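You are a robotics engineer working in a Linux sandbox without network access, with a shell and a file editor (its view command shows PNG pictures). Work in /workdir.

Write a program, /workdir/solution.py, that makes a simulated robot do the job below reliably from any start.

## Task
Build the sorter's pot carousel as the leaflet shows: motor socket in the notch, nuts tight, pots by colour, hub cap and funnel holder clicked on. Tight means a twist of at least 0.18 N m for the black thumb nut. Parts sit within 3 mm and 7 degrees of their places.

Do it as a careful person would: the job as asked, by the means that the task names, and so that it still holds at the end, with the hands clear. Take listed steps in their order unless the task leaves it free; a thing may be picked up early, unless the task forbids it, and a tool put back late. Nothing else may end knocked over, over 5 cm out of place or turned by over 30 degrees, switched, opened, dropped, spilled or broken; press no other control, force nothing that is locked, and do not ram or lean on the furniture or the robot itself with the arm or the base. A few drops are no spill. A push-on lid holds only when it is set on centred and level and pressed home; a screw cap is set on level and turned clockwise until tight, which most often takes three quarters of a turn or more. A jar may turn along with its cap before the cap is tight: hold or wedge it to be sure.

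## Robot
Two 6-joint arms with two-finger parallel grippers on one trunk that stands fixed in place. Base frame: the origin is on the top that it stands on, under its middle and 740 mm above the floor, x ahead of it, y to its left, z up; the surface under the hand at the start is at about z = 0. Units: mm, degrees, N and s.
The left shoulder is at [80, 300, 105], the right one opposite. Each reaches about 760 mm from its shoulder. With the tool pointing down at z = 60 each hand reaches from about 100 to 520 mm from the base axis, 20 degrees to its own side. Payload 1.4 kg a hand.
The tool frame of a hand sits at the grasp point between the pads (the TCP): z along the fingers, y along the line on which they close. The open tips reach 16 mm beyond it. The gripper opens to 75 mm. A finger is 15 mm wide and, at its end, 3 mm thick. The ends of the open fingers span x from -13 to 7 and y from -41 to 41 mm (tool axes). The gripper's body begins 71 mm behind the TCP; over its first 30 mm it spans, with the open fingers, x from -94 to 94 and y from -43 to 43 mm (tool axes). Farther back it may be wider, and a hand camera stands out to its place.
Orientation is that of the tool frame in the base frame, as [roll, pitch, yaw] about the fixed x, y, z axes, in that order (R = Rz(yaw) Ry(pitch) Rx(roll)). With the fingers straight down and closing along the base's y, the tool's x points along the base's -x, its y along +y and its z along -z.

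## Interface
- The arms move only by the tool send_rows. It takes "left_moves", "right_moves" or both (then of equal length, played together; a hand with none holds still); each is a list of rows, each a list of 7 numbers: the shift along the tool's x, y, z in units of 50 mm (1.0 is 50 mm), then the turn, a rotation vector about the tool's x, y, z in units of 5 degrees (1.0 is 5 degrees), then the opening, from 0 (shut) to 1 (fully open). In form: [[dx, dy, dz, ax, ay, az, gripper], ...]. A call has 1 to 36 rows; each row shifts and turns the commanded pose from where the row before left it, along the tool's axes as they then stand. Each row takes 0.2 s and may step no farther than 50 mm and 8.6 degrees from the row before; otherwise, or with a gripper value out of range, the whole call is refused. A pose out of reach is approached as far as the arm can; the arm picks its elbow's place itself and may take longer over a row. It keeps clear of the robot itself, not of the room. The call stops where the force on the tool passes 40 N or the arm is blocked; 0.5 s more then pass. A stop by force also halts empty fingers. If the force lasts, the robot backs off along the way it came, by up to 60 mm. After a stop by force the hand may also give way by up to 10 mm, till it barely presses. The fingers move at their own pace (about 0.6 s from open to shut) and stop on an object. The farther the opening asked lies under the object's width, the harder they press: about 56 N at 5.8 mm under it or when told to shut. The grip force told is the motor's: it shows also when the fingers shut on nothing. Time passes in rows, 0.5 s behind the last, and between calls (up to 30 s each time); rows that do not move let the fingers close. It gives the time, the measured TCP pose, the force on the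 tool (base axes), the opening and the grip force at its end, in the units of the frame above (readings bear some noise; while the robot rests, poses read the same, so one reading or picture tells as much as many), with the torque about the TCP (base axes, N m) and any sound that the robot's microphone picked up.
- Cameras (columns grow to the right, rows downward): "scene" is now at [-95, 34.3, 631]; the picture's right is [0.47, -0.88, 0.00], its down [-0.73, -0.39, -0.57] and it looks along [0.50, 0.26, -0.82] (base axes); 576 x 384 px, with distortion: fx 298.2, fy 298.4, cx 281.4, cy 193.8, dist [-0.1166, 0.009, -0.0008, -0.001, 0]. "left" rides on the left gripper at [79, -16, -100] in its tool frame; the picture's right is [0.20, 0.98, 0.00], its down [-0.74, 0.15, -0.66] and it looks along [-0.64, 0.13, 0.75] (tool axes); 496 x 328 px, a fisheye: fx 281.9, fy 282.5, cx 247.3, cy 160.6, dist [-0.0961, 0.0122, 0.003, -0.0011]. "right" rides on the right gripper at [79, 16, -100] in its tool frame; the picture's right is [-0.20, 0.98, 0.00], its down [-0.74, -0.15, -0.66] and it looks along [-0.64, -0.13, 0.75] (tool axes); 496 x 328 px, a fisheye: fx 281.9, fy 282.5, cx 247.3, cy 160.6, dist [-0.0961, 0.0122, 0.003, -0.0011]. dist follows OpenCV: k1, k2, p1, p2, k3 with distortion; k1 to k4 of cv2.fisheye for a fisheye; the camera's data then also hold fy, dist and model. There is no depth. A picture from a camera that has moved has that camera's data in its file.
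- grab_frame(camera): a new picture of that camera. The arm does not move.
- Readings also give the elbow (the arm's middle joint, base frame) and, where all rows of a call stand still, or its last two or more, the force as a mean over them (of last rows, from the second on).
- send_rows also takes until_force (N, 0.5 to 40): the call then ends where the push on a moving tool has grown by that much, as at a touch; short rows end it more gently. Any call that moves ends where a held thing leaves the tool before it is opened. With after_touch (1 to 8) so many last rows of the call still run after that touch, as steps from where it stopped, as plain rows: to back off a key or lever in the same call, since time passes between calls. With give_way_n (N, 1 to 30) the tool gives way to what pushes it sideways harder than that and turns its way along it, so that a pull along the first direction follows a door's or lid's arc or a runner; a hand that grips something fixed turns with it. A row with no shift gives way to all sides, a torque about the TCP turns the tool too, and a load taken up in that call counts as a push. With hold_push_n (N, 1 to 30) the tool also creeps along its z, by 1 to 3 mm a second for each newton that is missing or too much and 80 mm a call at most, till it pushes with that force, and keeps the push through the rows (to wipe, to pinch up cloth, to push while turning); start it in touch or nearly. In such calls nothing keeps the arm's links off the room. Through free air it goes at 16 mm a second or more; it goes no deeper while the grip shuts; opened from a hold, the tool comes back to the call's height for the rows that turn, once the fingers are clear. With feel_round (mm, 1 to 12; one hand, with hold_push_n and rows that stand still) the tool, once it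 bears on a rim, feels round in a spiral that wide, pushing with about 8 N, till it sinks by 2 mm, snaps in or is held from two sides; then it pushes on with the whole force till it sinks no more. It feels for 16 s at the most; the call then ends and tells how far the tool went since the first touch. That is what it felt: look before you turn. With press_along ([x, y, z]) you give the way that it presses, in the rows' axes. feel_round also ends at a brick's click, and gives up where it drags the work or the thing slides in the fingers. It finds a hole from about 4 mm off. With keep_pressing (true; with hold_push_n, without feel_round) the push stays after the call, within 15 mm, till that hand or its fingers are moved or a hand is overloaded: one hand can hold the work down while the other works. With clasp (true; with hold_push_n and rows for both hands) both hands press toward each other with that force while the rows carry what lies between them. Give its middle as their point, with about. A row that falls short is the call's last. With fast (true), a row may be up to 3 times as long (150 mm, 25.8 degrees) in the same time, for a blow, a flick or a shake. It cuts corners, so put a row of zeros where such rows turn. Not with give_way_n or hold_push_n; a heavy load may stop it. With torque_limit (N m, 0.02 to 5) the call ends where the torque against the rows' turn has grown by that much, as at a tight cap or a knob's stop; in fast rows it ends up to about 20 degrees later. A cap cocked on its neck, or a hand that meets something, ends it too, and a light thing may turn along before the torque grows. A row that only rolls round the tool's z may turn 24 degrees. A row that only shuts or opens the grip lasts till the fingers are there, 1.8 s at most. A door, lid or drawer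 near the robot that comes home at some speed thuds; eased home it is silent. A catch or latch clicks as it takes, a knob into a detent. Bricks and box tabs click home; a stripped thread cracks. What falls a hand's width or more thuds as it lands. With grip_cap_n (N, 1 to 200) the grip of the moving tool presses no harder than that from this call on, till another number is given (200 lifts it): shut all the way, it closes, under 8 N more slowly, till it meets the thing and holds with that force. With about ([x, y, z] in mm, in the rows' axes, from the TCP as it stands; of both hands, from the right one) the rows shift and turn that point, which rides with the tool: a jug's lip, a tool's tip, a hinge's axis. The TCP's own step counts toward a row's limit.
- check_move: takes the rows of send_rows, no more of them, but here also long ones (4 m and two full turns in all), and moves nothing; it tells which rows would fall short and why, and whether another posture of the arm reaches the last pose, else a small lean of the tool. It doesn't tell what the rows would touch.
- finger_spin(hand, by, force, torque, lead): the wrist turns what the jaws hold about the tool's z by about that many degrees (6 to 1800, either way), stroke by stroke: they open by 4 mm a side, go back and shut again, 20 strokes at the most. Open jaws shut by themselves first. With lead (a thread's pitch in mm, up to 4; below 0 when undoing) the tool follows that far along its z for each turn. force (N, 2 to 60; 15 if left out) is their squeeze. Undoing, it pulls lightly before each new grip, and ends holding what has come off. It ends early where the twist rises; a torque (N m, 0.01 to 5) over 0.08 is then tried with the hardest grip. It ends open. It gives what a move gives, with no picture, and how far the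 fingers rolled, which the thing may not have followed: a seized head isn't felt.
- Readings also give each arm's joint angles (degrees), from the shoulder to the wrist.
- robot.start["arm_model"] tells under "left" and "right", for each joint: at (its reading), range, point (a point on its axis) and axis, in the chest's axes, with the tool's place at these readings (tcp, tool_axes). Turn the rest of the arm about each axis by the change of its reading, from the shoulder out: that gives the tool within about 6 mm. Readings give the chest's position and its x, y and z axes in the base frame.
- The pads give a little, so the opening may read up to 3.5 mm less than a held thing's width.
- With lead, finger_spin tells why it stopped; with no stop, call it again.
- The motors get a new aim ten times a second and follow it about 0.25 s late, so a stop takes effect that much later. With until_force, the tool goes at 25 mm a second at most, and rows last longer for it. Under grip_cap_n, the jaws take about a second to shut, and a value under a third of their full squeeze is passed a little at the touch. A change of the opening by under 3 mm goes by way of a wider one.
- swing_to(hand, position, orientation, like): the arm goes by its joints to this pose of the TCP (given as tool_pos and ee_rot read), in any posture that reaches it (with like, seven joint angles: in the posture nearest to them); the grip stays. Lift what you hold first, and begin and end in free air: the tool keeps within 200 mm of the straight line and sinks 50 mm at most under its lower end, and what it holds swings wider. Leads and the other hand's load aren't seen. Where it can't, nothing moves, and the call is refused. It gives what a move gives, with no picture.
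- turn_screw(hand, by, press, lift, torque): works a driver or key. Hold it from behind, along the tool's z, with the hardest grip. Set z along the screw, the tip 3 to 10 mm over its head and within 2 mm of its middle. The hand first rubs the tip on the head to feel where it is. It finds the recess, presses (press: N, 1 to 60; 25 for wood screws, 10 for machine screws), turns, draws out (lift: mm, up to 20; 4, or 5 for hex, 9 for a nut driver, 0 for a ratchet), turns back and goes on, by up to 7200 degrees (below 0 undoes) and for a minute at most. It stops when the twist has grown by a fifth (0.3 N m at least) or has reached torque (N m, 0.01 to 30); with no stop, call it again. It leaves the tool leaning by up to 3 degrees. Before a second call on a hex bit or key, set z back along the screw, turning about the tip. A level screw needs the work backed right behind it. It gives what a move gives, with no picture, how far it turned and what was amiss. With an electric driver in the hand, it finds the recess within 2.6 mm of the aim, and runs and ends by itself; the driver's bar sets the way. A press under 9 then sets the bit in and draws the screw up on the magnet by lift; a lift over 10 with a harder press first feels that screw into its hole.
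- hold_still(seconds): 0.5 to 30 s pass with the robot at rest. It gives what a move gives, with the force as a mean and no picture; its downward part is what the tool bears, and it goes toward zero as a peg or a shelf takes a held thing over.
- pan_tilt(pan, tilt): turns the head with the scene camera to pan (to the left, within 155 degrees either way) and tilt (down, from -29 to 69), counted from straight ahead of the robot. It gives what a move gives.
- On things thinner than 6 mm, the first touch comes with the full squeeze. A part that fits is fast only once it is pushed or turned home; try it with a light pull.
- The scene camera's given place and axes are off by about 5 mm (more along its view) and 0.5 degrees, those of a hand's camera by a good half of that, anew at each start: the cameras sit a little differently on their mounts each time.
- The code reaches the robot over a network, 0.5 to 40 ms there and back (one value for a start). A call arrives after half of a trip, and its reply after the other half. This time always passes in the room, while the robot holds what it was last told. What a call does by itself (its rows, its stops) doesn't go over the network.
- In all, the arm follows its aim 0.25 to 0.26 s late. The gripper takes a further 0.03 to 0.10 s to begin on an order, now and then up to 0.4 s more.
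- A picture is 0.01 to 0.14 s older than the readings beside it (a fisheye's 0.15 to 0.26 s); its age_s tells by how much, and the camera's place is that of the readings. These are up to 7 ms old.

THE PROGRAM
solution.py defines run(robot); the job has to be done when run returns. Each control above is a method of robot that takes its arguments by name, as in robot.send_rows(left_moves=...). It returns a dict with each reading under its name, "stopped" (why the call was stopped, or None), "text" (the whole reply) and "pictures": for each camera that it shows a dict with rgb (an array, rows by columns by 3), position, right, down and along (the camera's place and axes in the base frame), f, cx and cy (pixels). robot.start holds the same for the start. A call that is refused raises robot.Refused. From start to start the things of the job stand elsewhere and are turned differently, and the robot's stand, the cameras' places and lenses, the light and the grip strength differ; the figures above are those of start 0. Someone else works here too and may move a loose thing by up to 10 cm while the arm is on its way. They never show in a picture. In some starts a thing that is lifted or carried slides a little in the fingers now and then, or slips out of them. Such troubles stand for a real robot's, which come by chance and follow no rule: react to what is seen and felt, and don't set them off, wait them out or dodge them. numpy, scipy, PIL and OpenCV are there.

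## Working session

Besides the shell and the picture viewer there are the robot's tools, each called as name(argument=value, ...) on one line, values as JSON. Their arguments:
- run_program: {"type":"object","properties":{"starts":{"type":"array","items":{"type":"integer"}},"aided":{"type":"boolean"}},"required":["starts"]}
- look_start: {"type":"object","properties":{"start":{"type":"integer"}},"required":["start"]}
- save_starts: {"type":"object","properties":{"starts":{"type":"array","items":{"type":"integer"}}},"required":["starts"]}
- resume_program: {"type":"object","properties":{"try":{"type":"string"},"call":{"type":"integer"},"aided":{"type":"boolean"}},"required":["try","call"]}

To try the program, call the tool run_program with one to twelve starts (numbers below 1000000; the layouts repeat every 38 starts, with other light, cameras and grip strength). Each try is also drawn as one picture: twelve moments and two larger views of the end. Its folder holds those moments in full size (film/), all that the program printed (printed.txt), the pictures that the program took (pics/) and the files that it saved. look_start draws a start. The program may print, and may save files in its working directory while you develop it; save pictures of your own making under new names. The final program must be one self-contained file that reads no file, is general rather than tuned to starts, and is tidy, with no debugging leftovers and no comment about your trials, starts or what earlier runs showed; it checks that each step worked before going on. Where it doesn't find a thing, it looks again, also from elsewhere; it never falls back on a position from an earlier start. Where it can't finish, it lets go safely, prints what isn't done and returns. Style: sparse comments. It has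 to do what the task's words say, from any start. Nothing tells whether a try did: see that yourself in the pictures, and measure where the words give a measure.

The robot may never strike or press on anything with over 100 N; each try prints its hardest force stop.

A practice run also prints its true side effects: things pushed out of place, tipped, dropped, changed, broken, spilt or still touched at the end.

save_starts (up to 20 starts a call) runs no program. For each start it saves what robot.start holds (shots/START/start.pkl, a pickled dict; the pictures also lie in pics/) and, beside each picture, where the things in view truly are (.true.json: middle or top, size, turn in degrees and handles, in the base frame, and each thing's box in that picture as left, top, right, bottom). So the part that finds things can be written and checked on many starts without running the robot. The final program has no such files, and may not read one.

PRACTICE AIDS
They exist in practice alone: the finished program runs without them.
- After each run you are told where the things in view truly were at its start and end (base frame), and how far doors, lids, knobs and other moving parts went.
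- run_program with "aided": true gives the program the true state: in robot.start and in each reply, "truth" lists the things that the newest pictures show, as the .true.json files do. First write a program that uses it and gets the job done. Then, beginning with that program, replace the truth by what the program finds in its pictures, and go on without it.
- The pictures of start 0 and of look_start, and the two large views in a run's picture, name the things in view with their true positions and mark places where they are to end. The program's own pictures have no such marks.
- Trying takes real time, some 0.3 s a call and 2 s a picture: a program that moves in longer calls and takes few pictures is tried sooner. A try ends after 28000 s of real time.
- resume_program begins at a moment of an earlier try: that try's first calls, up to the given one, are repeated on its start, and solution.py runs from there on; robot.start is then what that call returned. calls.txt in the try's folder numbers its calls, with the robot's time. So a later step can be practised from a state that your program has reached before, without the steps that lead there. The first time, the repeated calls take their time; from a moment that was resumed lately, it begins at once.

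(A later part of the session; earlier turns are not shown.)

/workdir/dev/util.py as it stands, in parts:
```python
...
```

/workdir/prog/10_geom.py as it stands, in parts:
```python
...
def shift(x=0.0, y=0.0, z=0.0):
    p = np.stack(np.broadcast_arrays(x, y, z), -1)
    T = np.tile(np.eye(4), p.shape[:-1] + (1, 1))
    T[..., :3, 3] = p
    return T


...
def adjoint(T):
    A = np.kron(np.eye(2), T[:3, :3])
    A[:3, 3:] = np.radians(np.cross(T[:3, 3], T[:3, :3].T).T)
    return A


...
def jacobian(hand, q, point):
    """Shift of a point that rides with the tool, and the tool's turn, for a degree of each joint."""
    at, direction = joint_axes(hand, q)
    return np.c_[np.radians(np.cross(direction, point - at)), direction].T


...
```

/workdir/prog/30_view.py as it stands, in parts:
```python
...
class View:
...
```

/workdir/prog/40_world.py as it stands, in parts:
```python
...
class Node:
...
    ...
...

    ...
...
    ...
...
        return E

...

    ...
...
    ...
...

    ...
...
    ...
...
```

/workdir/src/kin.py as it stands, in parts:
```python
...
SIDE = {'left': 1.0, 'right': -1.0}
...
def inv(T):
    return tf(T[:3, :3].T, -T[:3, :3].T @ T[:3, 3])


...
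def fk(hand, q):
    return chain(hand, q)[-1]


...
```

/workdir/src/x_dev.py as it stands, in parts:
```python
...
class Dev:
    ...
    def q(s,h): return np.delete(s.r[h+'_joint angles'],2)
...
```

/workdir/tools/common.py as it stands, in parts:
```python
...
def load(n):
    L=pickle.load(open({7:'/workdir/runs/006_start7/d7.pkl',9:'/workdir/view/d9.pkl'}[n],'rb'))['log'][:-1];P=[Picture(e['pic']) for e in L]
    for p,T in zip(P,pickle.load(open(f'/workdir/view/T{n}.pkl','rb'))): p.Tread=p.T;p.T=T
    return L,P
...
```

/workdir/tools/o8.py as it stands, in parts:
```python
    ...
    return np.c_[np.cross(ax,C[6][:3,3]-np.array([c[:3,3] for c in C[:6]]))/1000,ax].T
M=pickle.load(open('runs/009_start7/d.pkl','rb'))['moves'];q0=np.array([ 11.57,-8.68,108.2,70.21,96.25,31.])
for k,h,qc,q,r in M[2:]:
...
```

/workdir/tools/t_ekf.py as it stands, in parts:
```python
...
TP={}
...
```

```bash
    out = cv2.remap(image, flat.astype(np.float32), None, cv2.INTER_LINEAR, borderMode=cv2.BORDER_REPLICATE)
    return out.reshape(uv.shape[:-1] + image.shape[2:])


def cast(scene, rays):
    """Distance, paint, normal and number of the first shape that each ray meets; all in the camera's axes."""
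    dist, normal = np.full(len(rays), 1e4), np.zeros((len(rays), 3))
    paint, which = np.zeros(len(rays), int), np.full(len(rays), -1)
    for k, (shape, T) in enumerate(scene):
        d, face = shape.cast(-T[:3, 3] @ T[:3, :3], rays @ T[:3, :3])
        hit = np.flatnonzero(d < dist)
        dist[hit], paint[hit], which[hit] = d[hit], shape.paint[face[hit]], k
        normal[hit] = shape.normal[face[hit]] @ T[:3, :3].T
    return dist, paint, normal, which


class View:
    def __init__(self, camera, data):
        self.camera, self.rgb = camera, np.ascontiguousarray(data['rgb'])
        self.h, self.w = self.rgb.shape[:2]
        self.f = np.array([data['f'], data.get('fy', data['f'])], float)
        self.c = np.array([data['cx'], data['cy']], float)
        self.dist, self.fisheye = np.array(data.get('dist', np.zeros(5)), float), data.get('model') == 'fisheye'
        u, _, vt = np.linalg.svd(np.array([data['right'], data['down'], data['along']], float).T)
        self.told = frame(u @ vt, data['position'])
        rgb = cv2.GaussianBlur(self.rgb.astype(np.float32), (0, 0), 0.6)
        self.img = rgb / max(np.percentile(rgb.max(2), 80), 20).astype(np.float32)
        y = self.img @ np.float32([0.3, 0.5, 0.2])
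        self.tone = np.dstack([y, (self.img[..., 0] - y) * 0.9, (self.img[..., 2] - y) * 0.9])
        self.hsv = cv2.cvtColor(self.img + np.float32(0.02), cv2.COLOR_RGB2HSV)
        self.open = np.ones((self.h, self.w), np.float32)
        if self.fisheye:
            self.open[norm(np.dstack(np.mgrid[:self.h, :self.w][::-1]) - self.c, axis=2) > 262] = 0
        self.keys = {}

    def pixels(self, P):
        """Pixels of points in the camera's axes."""
        x, y, z, k = P[..., 0], P[..., 1], P[..., 2], self.dist
        if self.fisheye:
            r = np.hypot(x, y) + 1e-9
            t = np.arctan2(r, z)
            s = np.minimum(t, 1.45) ** 2
            g = t * (1 + s * (k[0] + s * (k[1] + s * (k[2] + s * k[3])))) / r
            return np.stack([x * g, y * g], -1) * self.f + self.c
        x, y = x / np.maximum(z, 1.0), y / np.maximum(z, 1.0)
        s = np.minimum(x * x + y * y, 3.0)
        g = 1 + s * (k[0] + s * (k[1] + s * k[4]))
        return np.stack([x * g + 2 * k[2] * x * y + k[3] * (s + 2 * x * x),
                         y * g + 2 * k[3] * x * y + k[2] * (s + 2 * y * y)], -1) * self.f + self.c

    def rays(self, uv):
        target = (np.asarray(uv, float) - self.c) / self.f
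        v = target.copy()
        for _ in range(8):
            r = norm(v, axis=-1, keepdims=True) + 1e-9
            d = np.concatenate([v / r * np.sin(r), np.cos(r)] if self.fisheye else [v, np.ones_like(r)], -1)
            v = v + 1.15 * (target - (self.pixels(d) - self.c) / self.f)
        return unit(d)

    def shows(self, uv, rim=3):
        inside = np.all((uv > rim) & (uv < (self.w - 1 - rim, self.h - 1 - rim)), -1)
        return inside & (sample(self.open, np.clip(uv, -9, 999)) > 0.9)

    def key(self, paint):
        """How much each pixel looks like the paint, 0 to 1; None for a paint with no colour of its own."""
        if paint not in self.keys:
            h, s, v = np.moveaxis(self.hsv, 2, 0)
            key = None
            if paint in HUES:
                hue, width, least = HUES[paint]
                key = ramp(np.abs(wrap(h - hue)), 1.3 * width, 0.7 * width) * ramp(s, least - 0.1, least + 0.06)
            elif paint == 'black':
                key = ramp(v, 0.55, 0.35) * ramp(s * v, 0.2, 0.12)
            elif paint == 'hand':
                key = ramp(v, 0.75, 0.3)
            self.keys[paint] = None if key is None else key.astype(np.float32)
        return self.keys[paint]

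    def outline(self, shape, T, others=(), most=300):
        """Points on the edges of a shape that should show here: place, direction, and the paints to either side."""
        eye = inv(T)[:3, 3]
        front = shape.facing(eye)[shape.sides]
        e = np.flatnonzero((front[:, 0] != front[:, 1]) | (shape.sharp & front[:, 0]))
        A, B = shape.ends[e, 0], shape.ends[e, 1]
        mid = (A + B) / 2 - eye
        run = np.r_[0, np.cumsum(norm(np.cross(B - A, mid), axis=1) / (mid * mid).sum(1) * self.f[0])]
        at = np.arange(0.7, run[-1], np.clip(run[-1] / most / 3, 1.5, 12))
        k = np.searchsorted(run, at) - 1
        P, along = A[k] + (B - A)[k] * ((at - run[k]) / np.diff(run)[k])[:, None], unit(B - A)[k]
        C = apply(T, P)
        ok = self.shows(self.pixels(C)) & (C[:, 2] > 10)
        P, C, along = P[ok], C[ok], along[ok]
        ray = unit(C)
        across = unit(np.cross(ray, along @ T[:3, :3].T)) / self.f[0]
        dist, paint, normal, _ = cast([(shape, T), *others], np.vstack([ray + across * s for s in (-0.03, 0.03, -1.2, 1.2)]))
        dist, paint, normal = dist.reshape(4, -1) - norm(C, axis=1), paint.reshape(4, -1), normal.reshape(4, -1, 3)
        ok = (np.abs(dist[:2].min(0)) < 1.2) & (dist[2:].min(0) > -12) & ((paint[0] != paint[1]) | (paint[2] == paint[3]))
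        for a, b in ((0, 1), (2, 3)):
            ok &= (paint[a] != paint[b]) | ((normal[a] * normal[b]).sum(1) < 0.8)
        ok = np.flatnonzero(ok)
        ok = ok[::max(1, round(len(ok) / most))]
        return P[ok], along[ok], paint[2:].T[ok]

    def traces(self, T, P, along):
        """Pixels of edge points, the edges' normals, and the slopes along these with a twist of the shape."""
        C = apply(T, P)
        uv = self.pixels(C)
        D = np.stack([(self.pixels(C + 0.01 * T[:3, k]) - uv) / 0.01 for k in range(3)], 2)
        n = unit(np.einsum('nij,nj->ni', D, along))[:, ::-1] * (-1, 1)
        g = np.einsum('ni,nij->nj', n, D)
        return uv, n, np.c_[g, np.radians(np.cross(P, g))]

    def contrasts(self, paints):
        """For each coloured paint on just one side of edge points: its key, those points, and that side."""
        for p in np.unique(paints):
            side = (paints[:, 0] == p).astype(float) - (paints[:, 1] == p)
            if self.key(PAINTS[p]) is not None and side.any():
                yield self.key(PAINTS[p]), side != 0, side[side != 0]

    def match(self, uv, n, paints, sigma):
        """Offsets along the normals to the likeliest edges, their strengths, and which of them have a colour."""
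        reach = int(2.5 * sigma) + 2
        s = np.arange(-2 * reach - 6, 2 * reach + 7) / 2
        line, beside = uv[:, None] + s[:, None] * n[:, None], n[:, None, ::-1] * (-1, 1)
        tone = sum(sample(self.tone, line + beside * k) for k in (-1.0, 0.0, 1.0)) / 3
        power = norm(tone[:, 8:-4] - tone[:, 4:-8], axis=2)
        gate, keyed = np.zeros(power.shape), np.zeros(len(n), bool)
        for key, m, side in self.contrasts(paints):
            k = sample(key, line[m])
            change = (k[:, 1:-11] + k[:, 3:-9] - k[:, 9:-3] - k[:, 11:-1]) / 2 * side[:, None]
            gate[m], keyed = np.maximum(gate[m], ramp(change, 0.05, 0.4)), keyed | m
        gate[~keyed] = 1
        peak = (power[:, 1:-1] >= power[:, :-2]) & (power[:, 1:-1] > power[:, 2:]) & self.shows(line[:, 7:-7], 1)
        value = (power / (power + 0.1) * gate * ramp(power, 0.015, 0.04))[:, 1:-1] * peak
        i, k = np.arange(len(n)), np.argmax(value * np.exp(-0.5 * (s[7:-7] / (sigma + 1)) ** 2), 1)
        a, b, c = power[i, k], power[i, k + 1], power[i, k + 2]
        return s[k + 7] + 0.25 * np.clip((c - a) / (2 * b - a - c + 1e-6), -1, 1), value[i, k], keyed

    def best_shifts(self, uv, n, paints, spread, count):
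        """Shifts in the picture, within a covariance, that lay the edge points on the most contrast."""
        reach = min(3 * np.sqrt(np.diag(spread).max()) + 2, 90)
        step = max(1.0, reach / 18)
        grid = np.dstack(np.meshgrid(*[np.arange(-reach, reach + 0.1, step)] * 2))
        few = slice(None, None, max(1, len(uv) // 130))
        spots, n, paints = grid.reshape(-1, 1, 2) + uv[few], n[few], paints[few]
        gap = n * max(1.5, step)

        def change(image, m):
            image = cv2.GaussianBlur(image, (0, 0), 0.6 * step)
            return sample(image, spots[:, m] - gap[m]) - sample(image, spots[:, m] + gap[m])

        power = norm(change(self.tone, slice(None)), axis=2)
        value = 0.3 * power / (power + 0.15)
        for key, m, side in self.contrasts(paints):
            value[:, m] += change(key, m) * side
        value = (value * self.shows(spots)).mean(1).reshape(grid.shape[:2])
        value = (value - np.median(value)) * np.exp(-0.06 * ((grid @ inv(spread + np.eye(2))) * grid).sum(2))
        peaks = value >= cv2.dilate(value, np.ones((5, 5)))
        return grid[peaks][np.argsort(-value[peaks])[:count]]

    def refine(self, shape, T, prior, others=(), only=None):
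        """Fits a shape's pose to the edges, from a guess with a covariance; None if too little of it shows."""
        def edges(y):
            P, along, paints = self.outline(shape, T @ twist(y), others)
            m = slice(None) if only is None else only(P, paints)
            return P[m], along[m], paints[m]

        first = edges(np.zeros(6))
        if len(first[0]) < 12:
            return None
        uv, n, J = self.traces(T, *first[:2])
        sigma, starts, centre = np.sqrt(((J @ prior) * J).sum(1).mean()), [np.zeros(6)], first[0].mean(0)
        if sigma > 2.5:
            at = self.pixels(apply(T, centre))
            D = np.array([self.pixels(apply(T @ twist(0.01 * e), centre)) - at for e in np.eye(6)]).T / 0.01
            gain = prior @ D.T @ inv(D @ prior @ D.T + 0.1 * np.eye(2))
            starts = [gain @ s for s in self.best_shifts(uv, n, first[2], D @ prior @ D.T, 2)]
            sigma = np.sqrt(((J @ (prior - gain @ D @ prior)) * J).sum(1).mean() + (sigma / 6) ** 2)
        fits = [Fit(self, T, y, prior, edges, np.clip(sigma, 1.2, 7)) for y in starts]
        return max(fits, key=lambda fit: fit.score - 0.004 * fit.surprise)


class Fit:
    """A pose T in the camera's axes, the information that the picture gives on it, and how well the edges agree."""

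    def __init__(self, view, T, y, prior, edges, sigma):
        self.T, self.score, self.surprise, self.count = T, 0.0, 0.0, 0
        for k, s in enumerate(np.r_[np.geomspace(sigma, 1.0, 3 + int(sigma)), 0.8, 0.8]):
            if k % 3 == 0:
                P, along, paints = edges(y)
                if len(P) < 12:
                    return
            uv, n, J = view.traces(T @ twist(y), P, along)
            d, strength, keyed = view.match(uv, n, paints, s)
            w = strength * np.where(keyed, 1, 0.5) / (1 + (d / (0.7 * s)) ** 2) / (0.9 * s) ** 2
            J = np.c_[J, (paints[:, 1] == 0).astype(float) - (paints[:, 0] == 0)]
            H, b = J.T @ (J * w[:, None]), J.T @ (d * w)
            swell = H[:6, 6] / (H[6, 6] + 0.3 ** -2)
            H, b = H[:6, :6] - np.outer(swell, H[6, :6]), b[:6] - swell * b[6]
            step = np.linalg.solve(np.eye(6) + prior @ H, prior @ b - y)
            y = y + step
        hit = ramp(np.abs(d), 1.8, 0.8) * ramp(strength, 0.08, 0.3)
        self.T, self.H, self.b, self.count = T @ twist(y), H, b - H @ step, len(P)
        self.score = np.average(hit, weights=np.where(keyed, 1, 0.3))
        self.surprise = y @ np.linalg.solve(prior + 1e-6 * np.eye(6), y)
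E
cat > prog/40_world.py <<'E'


# ---------------------------------------------------------------- the estimate of arms, cameras and parts

PLAY = np.array([0.2, 0.15, 0.15, 0.25, 0.25, 0.35])
FLEX = np.array([0, 0.03, 0.03, 0.55, 0.3, 0])


class Node:
    """A pose T from a parent (a node, a hand or None for the room), and six numbers of the state that correct it."""

    def __init__(self, index, name=None, kind=None):
        self.at, self.name, self.kind = slice(index, index + 6), name, kind
        self.parent = self.T = None
        self.done = False


class World:
    """One Kalman filter: per arm the joints' offsets, flex and play; then the cameras' and the parts' poses."""

    def __init__(self):
        self.arm = {'left': 0, 'right': 18}
        self.cameras = {name: Node(36 + 6 * k) for k, name in enumerate([*SIDE, 'scene'])}
        self.parts = {name: Node(54 + 6 * k, name, kind) for k, (name, kind) in enumerate(KINDS.items())}
        self.x = np.zeros(54 + 6 * len(KINDS))
        self.P = np.zeros((len(self.x),) * 2)
        self.q, self.opening = {}, {}
        for hand, k in self.arm.items():
            self.x[k + 6:k + 12] = FLEX
            self.P[k:k + 18, k:k + 18] = np.diag(np.r_[[2.0] * 6, 0, 0.05, 0.05, 0.25, 0.3, 0, PLAY] ** 2)
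            self.put(self.cameras[hand], camera_mount(hand), (1.7, 1.7, 3.3, 0.2, 0.2, 0.2), hand)
        self.put(self.cameras['scene'], np.eye(4), (3.5, 3.5, 7, 0.4, 0.4, 0.4))

    def known(self):
        return [part for part in self.parts.values() if part.T is not None]

    def held(self, hand):
        return next((part for part in self.known() if part.parent == hand), None)

    def put(self, node, T, sigma, parent=None):
        node.T, node.parent = T, parent
        self.x[node.at] = self.P[node.at] = self.P[:, node.at] = 0
        self.loosen(node, sigma)

    def loosen(self, node, sigma):
        """Adds doubt about a node's pose, along and about its parent's axes."""
        R = np.kron(np.eye(2), node.T[:3, :3])
        self.P[node.at, node.at] += R.T @ np.diag(np.square(sigma)) @ R

    def read(self, hand, q, opening):
        moved = np.abs(q - self.q.get(hand, q))
        fresh = np.minimum(0.5 * np.minimum(np.maximum(moved - 0.08, 0) / 0.6, 1) + moved.max() / 40, 1)
        play = slice(self.arm[hand] + 12, self.arm[hand] + 18)
        keep = np.sqrt(1 - fresh)
        self.x[play] *= keep
        self.P[play] *= keep[:, None]
        self.P[:, play] *= keep
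        self.P[play, play] += np.diag(fresh * PLAY ** 2)
        self.q[hand], self.opening[hand] = q, opening

    def errors(self, hand, q):
        """The matrix that gives true minus read joint angles from the state."""
        part, E = self.held(hand), np.zeros((6, len(self.x)))
        torque = gravity(hand, q, part.kind.mass if part else 0.0)
        E[:, self.arm[hand]:self.arm[hand] + 18] = np.c_[np.eye(6), np.diag(torque), np.eye(6)]
        return E

    def true_joints(self, hand, q=None):
        q = self.q[hand] if q is None else q
        return q + self.errors(hand, q) @ self.x

    def readings_for(self, hand, q):
        return q - self.errors(hand, q) @ self.x

    def link(self, node):
        """A node's pose in the room, and its twist for a change of the state."""
        if node is None:
            return np.eye(4), np.zeros((6, len(self.x)))
        if isinstance(node, str):
            q = self.true_joints(node)
            return fk(node, q), jacobian(node, q, np.zeros(3)) @ self.errors(node, self.q[node])
        T, B = self.link(node.parent)
        T = T @ node.T @ twist(self.x[node.at])
        B[:, node.at] += adjoint(T)
        return T, B

    def pose(self, node):
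        if isinstance(node, str):
            return fk(node, self.true_joints(node))
        return np.eye(4) if node is None else self.pose(node.parent) @ node.T @ twist(self.x[node.at])

    def between(self, a, b):
        """The pose of b from a, and its twist in b's axes for a change of the state."""
        (A, Ba), (B, Bb) = self.link(a), self.link(b)
        return inv(A) @ B, adjoint(inv(B)) @ (Bb - Ba)

    def attach(self, node, parent):
        T, B = self.between(parent, node)
        self.P[node.at] = B @ self.P
        self.P[:, node.at] = self.P @ B.T
        node.T, node.parent, self.x[node.at] = T, parent, 0

    def update(self, a, b, T, H, push=np.zeros(6)):
        """Takes in that b lies at T from a, with the information H."""
        before = self.x.copy()
        for _ in range(3):
            now, B = self.between(a, b)
            PB = self.P @ B.T
            gain = PB @ inv(np.eye(6) + H @ B @ PB)
            self.x = before + gain @ (H @ (untwist(inv(now) @ T) + B @ (self.x - before)) + push)
        self.P -= gain @ H @ PB.T
        self.P = (self.P + self.P.T) / 2

    def tie(self, a, b, T, sigma):
        """Takes in that b lies at T from a, with these doubts along and about a's axes."""
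        R = np.kron(np.eye(2), T[:3, :3])
        self.update(a, b, T, R.T @ np.diag(1 / np.square(sigma)) @ R)

    def camera(self, view):
        node = self.cameras[view.camera]
        if view.camera == 'scene':
            node.T = view.told
        return node

    def scene(self, view, without=()):
        """The shapes that may hide things in a view, in its camera's axes."""
        back = inv(self.pose(self.camera(view)))
        shapes = [(part.kind.shape, back @ self.pose(part)) for part in self.known()
                  if part not in without and part.name != 'leaflet' and 'tray' not in part.name]
        if view.camera in SIDE:
            tool, half = back @ self.pose(view.camera), self.opening[view.camera] / 2
            shapes += [(PALM, tool)] + [(FINGERS[s], tool @ shift(0, s * half, 0)) for s in FINGERS]
        return shapes

    def take_in(self, view, node, fit, doubt):
        soften = inv(np.eye(6) + fit.H @ np.diag(np.square(doubt)))
        self.update(self.camera(view), node, fit.T, soften @ fit.H, soften @ fit.b)

    def see(self, view, part, stray=(0, 0, 0, 0, 0, 0), least=0.6):
        """Corrects the estimate by a part's edges, if they show within the stray of where they should."""
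        T, B = self.between(self.camera(view), part)
        R = np.kron(np.eye(2), part.T[:3, :3])
        doubt = np.array([2, 2, 2, 1, 1, 1] if part.kind.rough else [0.15, 0.15, 0.15, 0.15, 0.15, 0.15])
        prior = B @ self.P @ B.T + R.T @ np.diag(np.square(stray)) @ R + np.diag(doubt ** 2)
        fit = view.refine(part.kind.shape, T, prior, self.scene(view, [part]))
        if fit is None or fit.score < least or fit.surprise > 30:
            return None
        self.loosen(part, stray)
        self.take_in(view, part, fit, doubt)
        return fit

    def see_fingers(self, view):
        """Finds the camera's true place on the hand from the outline of the open fingers."""
        hand, half = view.camera, self.opening[view.camera] / 2
        pair = Shape([(FINGERS[s].faces.reshape(-1, 4, 4, 3) + (0, s * half, 0), FINGERS[s].paint.reshape(-1, 4))
                      for s in FINGERS])
        T, B = self.between(self.cameras[hand], hand)
        doubt = np.array([0.25, 0.15, 0.25, 0.2, 0.2, 0.2])
        fit = view.refine(pair, T, B @ self.P @ B.T + np.diag(doubt ** 2),
                          only=lambda P, paints: (paints.min(1) == 0) & (P[:, 2] > -34))
        if fit is None or fit.score < 0.7:
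            return False
        self.take_in(view, hand, fit, doubt)
        return True
E
cat > tools/lib.py <<'E'
import glob,pickle,json,time,sys
for _f in sorted(glob.glob('/workdir/prog/*.py')): exec(compile(open(_f).read(),_f,'exec'))
exec(compile(open('/workdir/dev/util.py').read(),'util','exec'))
E
cat > dev/util.py <<'E'


import pickle, time, os, sys
np.set_printoptions(precision=2, suppress=True, linewidth=170)
TRUE = {'carousel base': ('base', (-25, 0, -93.5)), 'stepper motor': ('motor', (0, 3.5, -48.5)), 'motor plate': ('plate', (0, 0, -3)),
        'black thumb nut': ('nut', (0, 0, -7)), 'hub cap': ('cap', (0, 0, -8)), 'turntable': ('turntable', (0, 0, -11)),
        'funnel holder': ('holder', (34.4, 0, -10)), 'feed funnel': ('funnel', (0, 0, -23)),
        'grey pot tray': ('grey tray', (0, 0, -5)), 'white motor tray': ('white tray', (0, 0, -20)), 'shirt basket': ('basket', (0, 0, -40)),
        'carousel leaflet': ('leaflet', (0, 0, 0)), **{f'{c} sorting pot': (f'{c} pot', (0, 0, -18)) for c in COLOURS}}
def true_poses(truth):
    out = {}
    for t in truth or []:
        if t['name'] not in TRUE: continue
        n, off = TRUE[t['name']]
        if n == 'nut': n = 'second nut' if 'first nut' in out else 'first nut'
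        T = shift(*t['centre']) @ rz(t['yaw'] + (90 if 'tray' in n else 0)) @ shift(*off)
        if n == 'leaflet': T = shift(t['centre'][0] - 96, t['centre'][1], 0) @ rz(t['yaw'] + 90) @ ry(27)
        if n == 'funnel' and t.get('tilt', 0) > 3: T = shift(*t['centre']) @ rz(t['yaw']) @ ry(t['tilt']) @ shift(*off)
        out[n] = T
    return out
def bright(rgb):
    im = rgb[..., ::-1].astype(np.float32) / 255
    return (np.clip(im / np.percentile(im, 99), 0, 1) ** 0.8 * 255).astype(np.uint8)
def overlay(w, v, sc=2, label='', parts=None):
    im = cv2.resize(bright(v.rgb), None, fx=sc, fy=sc, interpolation=cv2.INTER_CUBIC)
    for p in parts or w.known():
        T = w.between(w.camera(v), p)[0]
        P, a, pa = v.outline(p.kind.shape, T, w.scene(v, [p]), most=int(np.clip(900 * p.kind.shape.radius / norm(T[:3, 3]), 25, 300)))
        for u in v.pixels(apply(T, P)):
            cv2.circle(im, (int((u[0] + .5) * sc * 16 - 8), int((u[1] + .5) * sc * 16 - 8)), 10, (255, 0, 255), -1, cv2.LINE_AA, 4)
    cv2.putText(im, label, (3, 14), 0, .5, (0, 0, 0), 3); cv2.putText(im, label, (3, 14), 0, .5, (0, 255, 255))
    return im
def sheet(ims, name, W=1900):
    x = y = h = 0; pos = []
    for i in ims:
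        if x + i.shape[1] > W: x = 0; y += h + 3; h = 0
        pos.append((x, y)); x += i.shape[1] + 3; h = max(h, i.shape[0])
    M = np.zeros((y + h, max(p[0] + i.shape[1] for p, i in zip(pos, ims)), 3), np.uint8)
    for (x, y), i in zip(pos, ims): M[y:y + i.shape[0], x:x + i.shape[1]] = i
    cv2.imwrite(name, M)
def qfine(r, hand):
    q = np.delete(r[hand + '_joint angles'], 2); p = fk(hand, q)[:3, 3]; J = jacobian(hand, q, p)[:3]
    return q + J.T @ np.linalg.solve(J @ J.T + 2 * np.eye(3), r[hand + '_tool_pos'] - p)
E
cat > tools/t_ekf.py <<'E'
exec(open('/workdir/tools/lib.py').read())
L=pickle.load(open(sys.argv[1],'rb'))['log'];rng=np.random.default_rng(0)
st=pickle.load(open(f'shots/{sys.argv[2]}/start.pkl','rb'))
TP={}
for e in L: TP.update({k:v for k,v in true_poses(e['truth']).items() if k not in TP})
w=World()
for n,T in TP.items():
    if n=='funnel': continue
    w.put(w.parts[n],shift(*rng.normal(0,3,2),0)@T@rz(rng.normal(0,2)),(5,5,.3,.1,.1,4))
ims=[];seen={h:0 for h in SIDE}
for i,e in enumerate(L):
    h=e['cam']
    if h=='scene' or e['tag'] in('grip','fing'): continue
    for a in SIDE: w.read(a,qfine(e['r'],a),e['r'][a+'_opening'])
    t0=time.time();v=View(h,e['pic']);out=''
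    if seen[h]<3: seen[h]+=w.see_fingers(v)
    C=inv(w.pose(w.camera(v)))
    for p in sorted(w.known(),key=lambda p:-p.kind.shape.radius/norm((C@w.pose(p))[:3,3])*(1 if p.kind.paint else .5)):
        if p.kind.rough or norm((C@w.pose(p))[:3,3])>380: continue
        f0=w.see(v,p,least=0) if 0 else None
        T,B=w.between(w.camera(v),p);f=v.refine(p.kind.shape,T,B@w.P@B.T+.02*np.eye(6),w.scene(v,[p]))
        if f and f.count>25: out+=f' {p.name[:5]}:{f.score:.2f}/{f.surprise:.0f}'+('' if w.see(v,p) else 'X')
    k=w.arm[h]
    print(i,h[0],e['tag'][:7],f'{time.time()-t0:.1f}',w.x[k+12:k+18],out)
    if i%8==0: ims.append(overlay(w,v,1.25,str(i)))
for h in SIDE: k=w.arm[h];print(h,w.x[k:k+12],'\n   sd',np.sqrt(np.diag(w.P))[k:k+12],w.x[w.cameras[h].at])
for p in w.known():
    if not p.kind.rough: print(p.name,untwist(inv(TP[p.name])@w.pose(p))[[0,1,2,5]],end='; ')
sheet(ims,'view/a.png')
E
python3 tools/t_ekf.py runs/006_start7/d7.pkl 7
```

```text
0 l cradle 0.6 [-0.01  0.01 -0.01  0.05  0.    0.08]  base:0.91/6 yello:0.87/1 red p:0.95/0 blue :0.83/4 cap:0.87/0
1 l cradle 0.2 [ 0.    0.04  0.16  0.   -0.09  0.22]  base:0.85/13 blue :0.60/4 yello:0.85/1 cap:0.60/0X
2 l cradle 0.2 [-0.04  0.05  0.12 -0.04  0.01  0.36]  base:0.86/3 red p:0.81/4 yello:0.74/1 cap:0.17/0X
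3 l cradle 0.2 [ 0.13  0.07  0.02  0.12 -0.03  0.02]  base:0.75/3 blue :0.62/0 red p:0.98/1 yello:0.51/0X cap:0.30/1X
4 l cradle 0.1 [ 0.13 -0.07  0.08  0.08 -0.16  0.09]  base:0.74/2 red p:0.69/5 yello:0.96/2 cap:0.04/0X
5 l cradle 0.3 [ 0.12  0.    0.   -0.06  0.11 -0.27]  base:0.78/2 yello:0.73/5 motor:0.63/2 cap:0.64/7
6 l cradle 0.1 [ 0.04 -0.01 -0.   -0.    0.05 -0.06]  base:0.88/0 blue :0.85/1 cap:0.89/0
7 l cradle 0.2 [ 0.1   0.02  0.02  0.01  0.21 -0.29]  base:0.76/3
8 l base 0.2 [ 0.11 -0.15 -0.1  -0.05 -0.09  0.07]  base:0.83/4 motor:0.30/3X yello:0.88/2 cap:0.25/1X
9 l base 0.1 [ 0.03 -0.09 -0.06  0.17  0.03 -0.11]  base:0.83/1 blue :1.00/1 cap:0.84/0
10 l base 0.1 [ 0.04 -0.03  0.04  0.24 -0.1  -0.03]  base:0.95/2 yello:0.86/0 red p:0.97/0 cap:0.94/2
11 l post 0.2 [-0.1  -0.03  0.01  0.1   0.    0.18]  base:0.89/1 motor:0.45/1X cap:0.93/1
12 l post 0.1 [ 0.06  0.04  0.02 -0.02  0.01 -0.14]  base:0.78/1
13 l post 0.3 [ 0.1  -0.01  0.03  0.05 -0.05  0.09]  base:0.80/1 plate:0.78/3 first:0.89/1
14 l post 0.1 [-0.   -0.05 -0.    0.09  0.21 -0.21]  base:0.89/0 motor:0.69/2
15 l cap 0.1 [ 0.15 -0.1  -0.1  -0.1   0.04  0.02]  base:0.85/1 cap:0.64/4
16 l cap 0.3 [-0.18  0.12 -0.02 -0.19  0.05  0.13]  turnt:0.78/3 yello:0.80/1 cap:0.87/4
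17 l cap 0.2 [ 0.04  0.02 -0.08 -0.02  0.04  0.12]  base:0.80/1 turnt:0.90/2 yello:0.81/4 cap:0.55/3X red p:0.89/1
18 l table 0.2 [-0.    0.25  0.25 -0.13 -0.31  0.08]  turnt:0.36/4X yello:0.77/11 red p:0.66/1
19 l table 0.4 [ 0.22  0.14 -0.   -0.01 -0.28 -0.1 ]  turnt:0.66/8 red p:0.93/5 blue :0.64/0
20 l table 0.2 [ 0.11  0.03 -0.02 -0.04 -0.29  0.39]  turnt:0.92/4 yello:0.48/5X
21 l table 0.2 [ 0.23  0.23  0.12 -0.28 -0.3   0.25]  red p:0.94/1 turnt:0.93/12 yello:0.72/1
22 l table 0.2 [-0.16  0.06  0.13 -0.13 -0.49  0.21]  base:0.90/1 turnt:0.96/4 red p:0.72/10 yello:0.73/2 cap:0.57/0X
23 l table 0.2 [ 0.13  0.15  0.12 -0.09 -0.35 -0.15]  turnt:0.93/5 red p:0.79/3 yello:0.73/1
24 l pot 0.2 [-0.28  0.04 -0.02 -0.45 -0.18  0.01]  base:0.85/5 blue :0.29/6X red p:0.93/6 yello:0.81/5 cap:0.68/1
25 l pot 0.2 [ 0.03  0.14  0.37 -0.27 -0.23 -0.05]  base:0.62/9 turnt:0.84/3 blue :0.52/3X red p:0.96/3 yello:0.80/8 cap:0.69/1
26 l pot 0.2 [ 0.02 -0.07  0.05  0.2  -0.1   0.16]  blue :0.56/3X red p:0.83/2 yello:0.86/4 green:0.03/1X
27 l pot 0.2 [ 0.04 -0.01  0.2   0.27 -0.27  0.16]  blue :0.49/5X red p:0.79/5 yello:0.95/2 green:0.00/0X
28 r plate 0.5 [ 0.01 -0.01  0.01 -0.03  0.01 -0.07]  plate:0.96/5 holde:0.95/1 secon:0.92/1
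29 r plate 0.2 [ 0.28  0.12  0.1  -0.01 -0.06  0.31]  plate:0.97/10 holde:0.91/3 first:0.82/2 secon:0.90/0
30 r plate 0.2 [-0.25 -0.14 -0.11  0.09 -0.09 -0.44]  plate:0.97/9 holde:0.95/1 first:0.98/2 secon:0.89/1
31 r plate 0.3 [-0.01 -0.12 -0.02 -0.03  0.03 -0.26]  plate:0.99/2 base:0.82/5 holde:0.87/1
32 r plate 0.2 [ 0.15 -0.17 -0.09 -0.17  0.1   0.05]  plate:0.94/3 holde:0.98/1 motor:0.87/2
33 r plate 0.2 [-0.24 -0.05 -0.06  0.17 -0.12 -0.13]  plate:0.93/2 holde:0.90/0 motor:0.83/5 first:0.82/0
34 r holder 0.2 [-0.25 -0.04  0.05  0.12  0.07 -0.09]  holde:0.39/1X plate:0.99/4 first:0.87/0
35 r holder 0.1 [ 0.13  0.07  0.09 -0.1   0.08  0.19]  plate:0.97/2 holde:1.00/1 first:0.96/3
36 r holder 0.1 [-0.   -0.03 -0.03 -0.01 -0.06 -0.25]  plate:0.99/1 holde:0.87/1
37 r holder 0.1 [-0.13  0.01 -0.05 -0.16 -0.12 -0.03]  base:0.96/1 holde:0.91/3
38 r holder 0.2 [-0.11 -0.01 -0.02 -0.02 -0.07  0.19]  plate:0.99/1 holde:0.99/2 secon:0.92/1
39 r nut 0.1 [ 0.09  0.03 -0.01 -0.13 -0.14  0.12]  secon:0.92/1
40 r nut 0.3 [-0.19  0.18  0.08  0.07  0.04  0.29]  plate:0.99/3 holde:0.86/2 secon:0.63/1
41 r nut 0.1 [-0.1  -0.1  -0.13 -0.22 -0.14  0.2 ]  plate:0.84/4 secon:0.84/0 first:0.69/0
42 r nut 0.1 [-0.01 -0.09 -0.06 -0.05  0.05  0.  ]  plate:0.90/1 holde:0.65/0 secon:0.69/0 first:0.90/0
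left [-2.11 -0.43  0.04  2.12 -0.26  3.16  0.    0.04  0.06  0.58  0.37  0.  ] 
   sd [0.13 0.13 0.27 0.1  0.07 0.17 0.   0.01 0.04 0.1  0.21 0.  ] [-2.06 -0.14 -4.12  0.04  0.31  0.1 ]
right [ 1.83 -0.54 -0.35 -2.06  0.73 -2.23  0.    0.05  0.03  0.59  0.2   0.  ] 
   sd [0.1  0.26 0.33 0.13 0.09 0.19 0.   0.02 0.05 0.14 0.24 0.  ] [ 1.51  0.81  2.87 -0.09  0.09  0.09]
base [-4.88 -5.83 -0.16  2.38]; motor [ 0.73  0.44 -0.02  1.38]; plate [-5.77  3.95  0.05  1.77]; turntable [ -7.74 -15.64   0.19   2.08]; holder [-6.38  8.56  0.12  1.87]; first nut [ 4.32 -0.74  0.18 -3.4 ]; second nut [-8.63 -3.74 -0.02 -0.2 ]; cap [-12.1    1.07  -1.02   1.59]; blue pot [-7.45  9.13  0.28  0.85]; green pot [ 1.55 -2.98  0.   -0.26]; yellow pot [ -6.91 -10.79   0.3    3.79]; red pot [-12.19   3.9    0.49  -0.15]; 
```

```bash
cd /workdir && sed -i 's/w.put(w.parts\[n\],shift(\*rng.normal(0,3,2),0)@T@rz(rng.normal(0,2)),(5,5,.3,.1,.1,4))/w.put(w.parts[n],T,(.4,.4,.3,.1,.1,.4))/' tools/t_ekf.py && python3 tools/t_ekf.py runs/006_start7/d7.pkl 7 | cut -c1-130 | awk 'NR%3==1 || NR>43'; python3 tools/t_ekf.py view/d9.pkl 9 | cut -c1-130 | awk 'NR%3==1 || NR>19'
```

```text
0 l cradle 0.3 [-0.01  0.01 -0.02  0.05  0.    0.06]  base:0.91/8 yello:0.88/1 red p:0.92/0 blue :0.83/0 cap:0.89/1
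3 l cradle 0.2 [0. 0. 0. 0. 0. 0.]  base:0.43/2X blue :0.52/17X yello:0.52/1X cap:0.48/3X
6 l cradle 0.1 [-0.3   0.05  0.13 -0.02  0.27 -0.25]  base:0.86/10 blue :0.49/16X cap:0.94/3
9 l base 0.1 [ 0.    0.08  0.18 -0.2  -0.02 -0.41]  base:0.84/1 blue :0.92/10 cap:0.79/0
12 l post 0.1 [-0.16  0.01  0.1   0.26  0.13 -0.19]  base:0.86/4
15 l cap 0.2 [ 0. -0.  0.  0.  0. -0.]  base:0.49/9X cap:0.58/11X
18 l table 0.2 [ 0.34  0.22  0.24 -0.24 -0.37  0.59]  turnt:0.34/3X yello:0.94/28 red p:0.64/3
21 l table 0.2 [ 0.61  0.07 -0.   -0.08 -0.67  0.39]  red p:0.80/13 turnt:0.63/8 yello:0.54/1X
24 l pot 0.2 [-0.34  0.07  0.08 -0.62  0.21 -0.22]  base:0.57/3X blue :0.21/10X red p:0.67/15 yello:0.82/2 cap:0.37/2X
27 l pot 0.1 [-0.05  0.16  0.41 -0.58 -0.47  0.71]  blue :0.41/7X red p:0.72/7 yello:0.85/5 green:0.00/0X
30 r plate 0.2 [-0.34 -0.29  0.03 -0.11 -0.1  -0.42]  plate:0.97/8 holde:0.94/9 first:0.99/0 secon:0.89/5
33 r plate 0.2 [-0.42 -0.16 -0.03 -0.06 -0.17 -0.22]  plate:0.94/9 holde:0.91/2 motor:0.84/2 first:0.84/0
36 r holder 0.1 [-0.24 -0.1  -0.03 -0.02  0.07 -0.54]  plate:0.99/5 holde:0.87/1
39 r nut 0.1 [ 0.11  0.05  0.08  0.07 -0.2   0.06]  secon:0.93/2
42 r nut 0.1 [-0.17 -0.05  0.   -0.14 -0.15 -0.16]  plate:0.91/2 holde:0.65/1 secon:0.68/1 first:0.93/1
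left [-0.7   2.16 -1.78  2.14 -0.08  2.62  0.   -0.12  0.06  0.76  0.36  0.  ] 
   sd [0.08 0.14 0.27 0.12 0.08 0.17 0.   0.01 0.05 0.11 0.24 0.  ] [-2.07 -0.07 -4.01  0.1   0.29  0.15]
right [ 1.26 -2.36  1.42 -2.26  0.8  -1.56  0.    0.12  0.01  0.48  0.4   0.  ] 
   sd [0.07 0.19 0.27 0.13 0.09 0.18 0.   0.02 0.05 0.14 0.24 0.  ] [ 2.18  0.96  2.72 -0.06 -0.2   0.  ]
base [ 0.56 -0.83 -0.1   0.34]; motor [ 0.19  0.61  0.2  -0.03]; plate [ 0.11  0.54 -0.21  0.25]; turntable [-0.14 -0.48  0.31  0.
0 l leaf 0.2 [ 0.01 -0.    0.    0.02  0.   -0.  ]  turnt:0.81/0
3 l motor 0.4 [ 0.27 -0.19 -0.13  0.16  0.08 -0.12]  base:0.68/8 motor:0.80/9 plate:0.94/1 holde:0.92/2
6 l motor 0.3 [-0.51 -0.09  0.17 -0.1   0.04 -0.5 ]  plate:0.85/13 motor:0.79/6 holde:0.94/6 first:0.28/1X
9 r motor 0.5 [ 0.12  0.01 -0.03  0.08 -0.11  0.03]  plate:0.94/1 motor:0.66/2 holde:1.00/0 first:0.66/7 secon:0.50/2X
12 r motor 0.3 [ 0.01 -0.12  0.03  0.21 -0.01 -0.26]  plate:0.90/3 motor:0.75/2 holde:0.96/1 first:0.37/0X
15 r funnel 0.1 [ 0.03  0.02 -0.   -0.07 -0.05  0.11]  holde:0.96/0
18 r funnel 0.0 [ 0.  0.  0. -0. -0.  0.] 
left [ 1.64 -2.61  1.19 -1.87  1.85  3.05  0.    0.16 -0.01  0.88  0.49  0.  ] 
   sd [0.12 0.2  0.32 0.2  0.15 0.23 0.   0.03 0.05 0.17 0.28 0.  ] [-1.35  1.59 -2.11  0.1   0.42  0.18]
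right [-0.39 -0.26 -0.03  0.61  0.32  3.38  0.    0.02  0.03  0.44  0.45  0.  ] 
   sd [0.08 0.19 0.28 0.16 0.13 0.19 0.   0.02 0.05 0.14 0.24 0.  ] [ 0.3   2.15  3.44 -0.08  0.05  0.06]
base [ 0.35 -0.22  0.01 -0.2 ]; motor [-0.6   0.77  0.06 -0.78]; plate [ 0.1   0.38 -0.03 -0.54]; turntable [ 0.14  0.09 -0.05  0.
```

```bash
cd /workdir && python3 - <<'E'
p='prog/40_world.py';s=open(p).read()
s=s.replace("""        self.parts = {name: Node(54 + 6 * k, name, kind) for k, (name, kind) in enumerate(KINDS.items())}
        self.x = np.zeros(54 + 6 * len(KINDS))""","""        self.feet = {'left': Node(54), 'right': Node(60)}
        self.parts = {name: Node(66 + 6 * k, name, kind) for k, (name, kind) in enumerate(KINDS.items())}
        self.x = np.zeros(66 + 6 * len(KINDS))""")
s=s.replace("""            self.put(self.cameras[hand], camera""","""            self.put(self.feet[hand], shift(60, 300 * SIDE[hand], 0), FOOT)
            self.put(self.cameras[hand], camera""")
s=s.replace("""            return fk(node, q), jacobian(node, q, np.zeros(3)) @ self.errors(node, self.q[node])""","""            F, B = self.link(self.feet[node])
            F = F @ inv(self.feet[node].T)
            return F @ fk(node, q), B + adjoint(F) @ jacobian(node, q, np.zeros(3)) @ self.errors(node, self.q[node])""")
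s=s.replace("return fk(node, self.true_joints(node))","return self.pose(self.feet[node]) @ inv(self.feet[node].T) @ fk(node, self.true_joints(node))")
s=s.replace("FLEX = ","FOOT = (10, 10, 5, 0.7, 0.7, 0.01)\nFLEX = ")
open(p,'w').write(s)
E
sed -i "s/w.x\[w.cameras\[h\].at\])/w.x[w.cameras[h].at],'\\\\n foot',w.x[w.feet[h].at],np.sqrt(np.diag(w.P))[w.feet[h].at])/" tools/t_ekf.py
python3 tools/t_ekf.py runs/006_start7/d7.pkl 7 | cut -c1-150 | awk 'NR%5==1 || NR>43'; python3 tools/t_ekf.py view/d9.pkl 9 | cut -c1-150 | awk 'NR%5==1 || NR>19'
```

```text
0 l cradle 0.4 [-0.01  0.   -0.    0.03  0.    0.06]  base:0.91/4 yello:0.85/1 red p:0.92/0 blue :0.84/1 cap:0.91/1
5 l cradle 0.2 [ 0.1   0.05  0.02 -0.1   0.14 -0.16]  base:0.82/3 yello:0.94/4 motor:0.64/0 cap:0.44/6X
10 l base 0.1 [ 0.06  0.01  0.02  0.18 -0.05 -0.05]  base:0.95/1 yello:0.87/0 red p:0.92/1 cap:0.96/0
15 l cap 0.1 [ 0.06 -0.04 -0.03 -0.07  0.07 -0.07]  base:0.85/1 cap:0.47/6X
20 l table 0.1 [-0.03  0.03  0.06  0.07 -0.07  0.11]  turnt:0.92/1 yello:0.58/2X
25 l pot 0.2 [ 0.06  0.11  0.33 -0.26 -0.04 -0.04]  base:0.71/11 turnt:0.87/2 blue :0.53/1X red p:0.96/2 yello:0.81/4 cap:0.70/1
30 r plate 0.2 [ 0.04 -0.03 -0.01  0.06 -0.1  -0.1 ]  plate:0.97/1 holde:0.94/0 first:0.98/0 secon:0.90/0
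35 r holder 0.1 [ 0.06  0.02 -0.03 -0.01 -0.05  0.07]  plate:0.96/2 holde:1.00/0 first:0.96/1
40 r nut 0.2 [-0.15  0.14  0.04  0.09  0.01  0.18]  plate:0.99/2 holde:0.86/1 secon:0.64/1
left [-0.02  0.09 -0.32  2.82 -0.12  3.2   0.    0.04  0.03  0.6   0.68  0.  ] 
   sd [0.09 0.16 0.32 0.21 0.09 0.17 0.   0.01 0.05 0.1  0.22 0.  ] [-2.09  0.03 -4.4   0.04  0.32  0.11] 
 foot [12.36  2.45 -4.16 -0.28 -0.86  0.  ] [0.48 0.55 0.92 0.1  0.14 0.01]
right [ 0.06  0.52 -0.8  -1.91  0.28 -2.12  0.    0.04  0.03  0.54  0.4   0.  ] 
   sd [0.13 0.47 0.41 0.41 0.19 0.19 0.   0.03 0.05 0.15 0.26 0.  ] [ 1.6   0.79  2.99 -0.06  0.05  0.1 ] 
 foot [-9.2   1.53 -0.9  -0.08 -0.96  0.  ] [1.19 0.95 1.92 0.24 0.32 0.01]
base [ 0.45  0.02 -0.27  0.28]; motor [ 0.17 -0.07 -0.16 -0.14]; plate [-0.05  0.08 -0.03 -0.04]; turntable [-0.08  0.07 -0.04 -0.06]; holder [0.06 0.
0 l leaf 0.1 [ 0.01 -0.   -0.    0.01 -0.    0.  ]  turnt:0.81/0
5 l motor 0.2 [ 0.12  0.01 -0.01 -0.    0.02  0.18]  plate:0.84/1 motor:0.72/2 holde:0.97/1 first:0.61/1
10 r motor 0.3 [ 0.18  0.01  0.04 -0.13 -0.02  0.09]  motor:0.80/3 plate:0.93/3 holde:0.91/2 first:0.63/1
15 r funnel 0.1 [ 0.04 -0.05 -0.03 -0.   -0.1   0.1 ]  holde:0.97/1
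left [ 0.57 -0.1   0.36 -2.71  1.2   2.79  0.    0.07  0.03  0.51  0.33  0.  ] 
   sd [0.2  0.48 0.62 0.52 0.24 0.26 0.   0.03 0.05 0.18 0.29 0.  ] [-0.68  1.58 -1.74  0.22  0.19  0.07] 
 foot [-7.61  0.97  2.2   0.04 -0.92 -0.  ] [1.26 1.22 2.3  0.26 0.3  0.01]
right [ 0.06  0.79 -0.58  0.58 -0.14  3.69  0.    0.01  0.03  0.4   0.45  0.  ] 
   sd [0.16 0.47 0.4  0.3  0.18 0.22 0.   0.03 0.05 0.15 0.25 0.  ] [ 0.3   2.09  3.69 -0.04  0.05  0.07] 
 foot [ 1.58 -5.1  -0.32 -0.25 -0.81  0.  ] [1.13 1.1  1.45 0.23 0.31 0.01]
base [-0.28  0.12 -0.02 -0.48]; motor [-0.39  0.04 -0.05 -0.45]; plate [ 0.2   0.05 -0.01 -0.15]; turntable [-0.04 -0.    0.01  0.27]; holder [-0.39  
```

```bash
cd /workdir && python3 - <<'E'
p='prog/40_world.py';s=open(p).read()
s=s.replace("FOOT = (10, 10, 5, 0.7, 0.7, 0.01)\n","OFFSETS = np.array([0.6, 0.7, 0.7, 2.5, 2.0, 2.8])\n")
s=s.replace("FLEX = np.array([0, 0.03, 0.03, 0.55, 0.3, 0])","FLEX = np.array([0, 0.04, 0.03, 0.55, 0.45, 0])")
s=s.replace("np.r_[[2.0] * 6, 0, 0.05, 0.05, 0.25, 0.3, 0, PLAY]","np.r_[OFFSETS, 0.4 * FLEX, PLAY]")
s=s.replace("""shift(60, 300 * SIDE[hand], 0), FOOT)""","""shift(60, 300 * SIDE[hand], 0), (10, 8, 5, 0.4, 0.4, 0.01))
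            self.x[self.feet[hand].at] = 0, 0, 0, 0, -0.8, 0""")
s=s.replace("""    def link(self, node):""","""    def root(self, hand):
        return self.pose(self.feet[hand]) @ inv(self.feet[hand].T)

    def link(self, node):""")
s=s.replace("""            q = self.true_joints(node)
            F, B = self.link(self.feet[node])
            F = F @ inv(self.feet[node].T)
            return F @ fk(node, q), B + adjoint(F) @ jacobian(node, q, np.zeros(3)) @ self.errors(node, self.q[node])""","""            E, root = self.errors(node, self.q[node]), self.root(node)
            q = self.q[node] + E @ self.x
            return root @ fk(node, q), self.link(self.feet[node])[1] + adjoint(root) @ jacobian(node, q, 0) @ E""")
s=s.replace("return self.pose(self.feet[node]) @ inv(self.feet[node].T) @ fk(node, self.true_joints(node))","return self.root(node) @ fk(node, self.true_joints(node))")
open(p,'w').write(s)
E
python3 tools/t_ekf.py runs/006_start7/d7.pkl 7 | cut -c1-150 | tail -7 | grep -v sd; python3 tools/t_ekf.py view/d9.pkl 9 | cut -c1-150 | tail -7 | grep -v sd
cat > tools/t_lash.py <<'E'
exec(open('/workdir/tools/lib.py').read())
L=pickle.load(open('runs/009_start7/d.pkl','rb'))['log'];TP=true_poses(L[0]['truth'])
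w=World()
for n,T in TP.items(): w.put(w.parts[n],T,(.4,.4,.3,.1,.1,.4))
PLAY[:]=.5;prev=None
for i,e in enumerate([L[0]]*3+L):
    h='left';w.q={}
    for a in SIDE: w.read(a,qfine(e['r'],a)+20,75);w.read(a,qfine(e['r'],a),e['r'][a+'_opening'])
    v=View(h,e['pic']);out=''
    if i==0: w.see_fingers(v)
    for n in ('base','yellow pot','red pot','cap','turntable','blue pot'):
        f=w.see(v,w.parts[n]);out+=f' {f.score:.2f}' if f else ' -'
    if i==2: P=w.P[12:18,12:18].copy();w.P[:]=0;w.P[12:18,12:18]=P
    print(e['tag'],w.x[12:18],out)
E
python3 tools/t_lash.py
```

```text
left [-0.02  0.11 -0.32  2.84 -0.12  3.22  0.    0.04  0.03  0.59  0.61  0.  ] 
 foot [12.45  2.47 -4.38 -0.27 -0.91  0.  ] [0.44 0.54 0.89 0.1  0.13 0.01]
right [ 0.07  0.5  -0.63 -2.01  0.28 -2.13  0.    0.04  0.03  0.54  0.48  0.  ] 
 foot [-8.83  1.68 -0.58 -0.07 -1.01  0.  ] [1.02 0.89 1.58 0.2  0.25 0.01]
base [ 0.45  0.02 -0.28  0.28]; motor [ 0.18 -0.08 -0.19 -0.13]; plate [-0.05  0.08 -0.03 -0.05]; turntable [-0.08  0.06 -0.01 -0.06]; holder [0.06 0.
left [ 0.51  0.21  0.33 -2.76  1.14  2.82  0.    0.05  0.03  0.51  0.46  0.  ] 
 foot [-7.79  1.    2.27 -0.02 -1.02 -0.  ] [1.13 1.12 1.95 0.22 0.24 0.01]
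right [ 0.04  0.52 -0.49  0.64 -0.17  3.68  0.    0.03  0.03  0.44  0.52  0.  ] 
 foot [ 2.18 -4.6  -0.75 -0.21 -0.91  0.  ] [1.01 1.01 1.32 0.2  0.24 0.01]
base [-0.3   0.13 -0.01 -0.48]; motor [-0.37  0.04 -0.06 -0.45]; plate [ 0.2   0.06 -0.02 -0.15]; turntable [-0.04 -0.02  0.01  0.16]; holder [-0.42  
lash01 [-0.19  0.13  0.03  0.08 -0.01  0.1 ]  0.91 0.87 0.98 0.66 0.94 0.93
lash01 [-0.11  0.06  0.02  0.04 -0.01  0.05]  0.93 0.88 0.97 0.66 0.94 0.93
lash01 [-0.07  0.05  0.01  0.03 -0.01  0.03]  0.93 0.87 0.96 0.66 0.94 0.93
lash01 [-0.07  0.06  0.01  0.03 -0.01  0.03]  0.92 0.89 0.96 0.66 0.94 0.93
lash0-1 [ 0.77  0.28  0.04 -0.08 -0.06  0.  ]  0.90 0.88 0.94 0.80 0.93 0.94
lash11 [ 0.44  0.1   0.06  0.06 -0.02  0.13]  0.91 0.91 0.99 0.80 0.94 0.92
lash1-1 [ 0.23  0.34  0.09 -0.01 -0.04  0.01]  0.92 0.88 0.96 0.68 0.95 0.92
lash21 [ 0.21  0.14 -0.18  0.   -0.    0.01]  0.92 0.88 0.94 0.88 0.94 0.92
lash2-1 [ 0.26  0.3   0.61  0.08 -0.04  0.03]  0.89 0.87 0.97 0.63 0.94 0.91
lash31 [0.42 0.28 0.04 0.09 0.04 0.09]  0.91 0.82 0.96 0.64 0.94 0.93
lash3-1 [0.45 0.29 0.05 0.18 0.04 0.05]  0.91 0.83 0.97 0.64 0.95 0.92
lash41 [ 0.35  0.29  0.03  0.06 -0.36  0.08]  0.90 0.85 0.98 0.63 0.95 0.90
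lash4-1 [0.29 0.28 0.03 0.12 0.3  0.04]  0.90 0.85 0.99 0.65 0.94 0.91
lash51 [ 0.51  0.25  0.05  0.05 -0.03 -0.43]  0.91 0.86 0.98 0.76 0.93 0.91
lash5-1 [ 0.34  0.23  0.04  0.06 -0.05  0.3 ]  0.90 0.84 0.97 0.69 0.93 0.88
```

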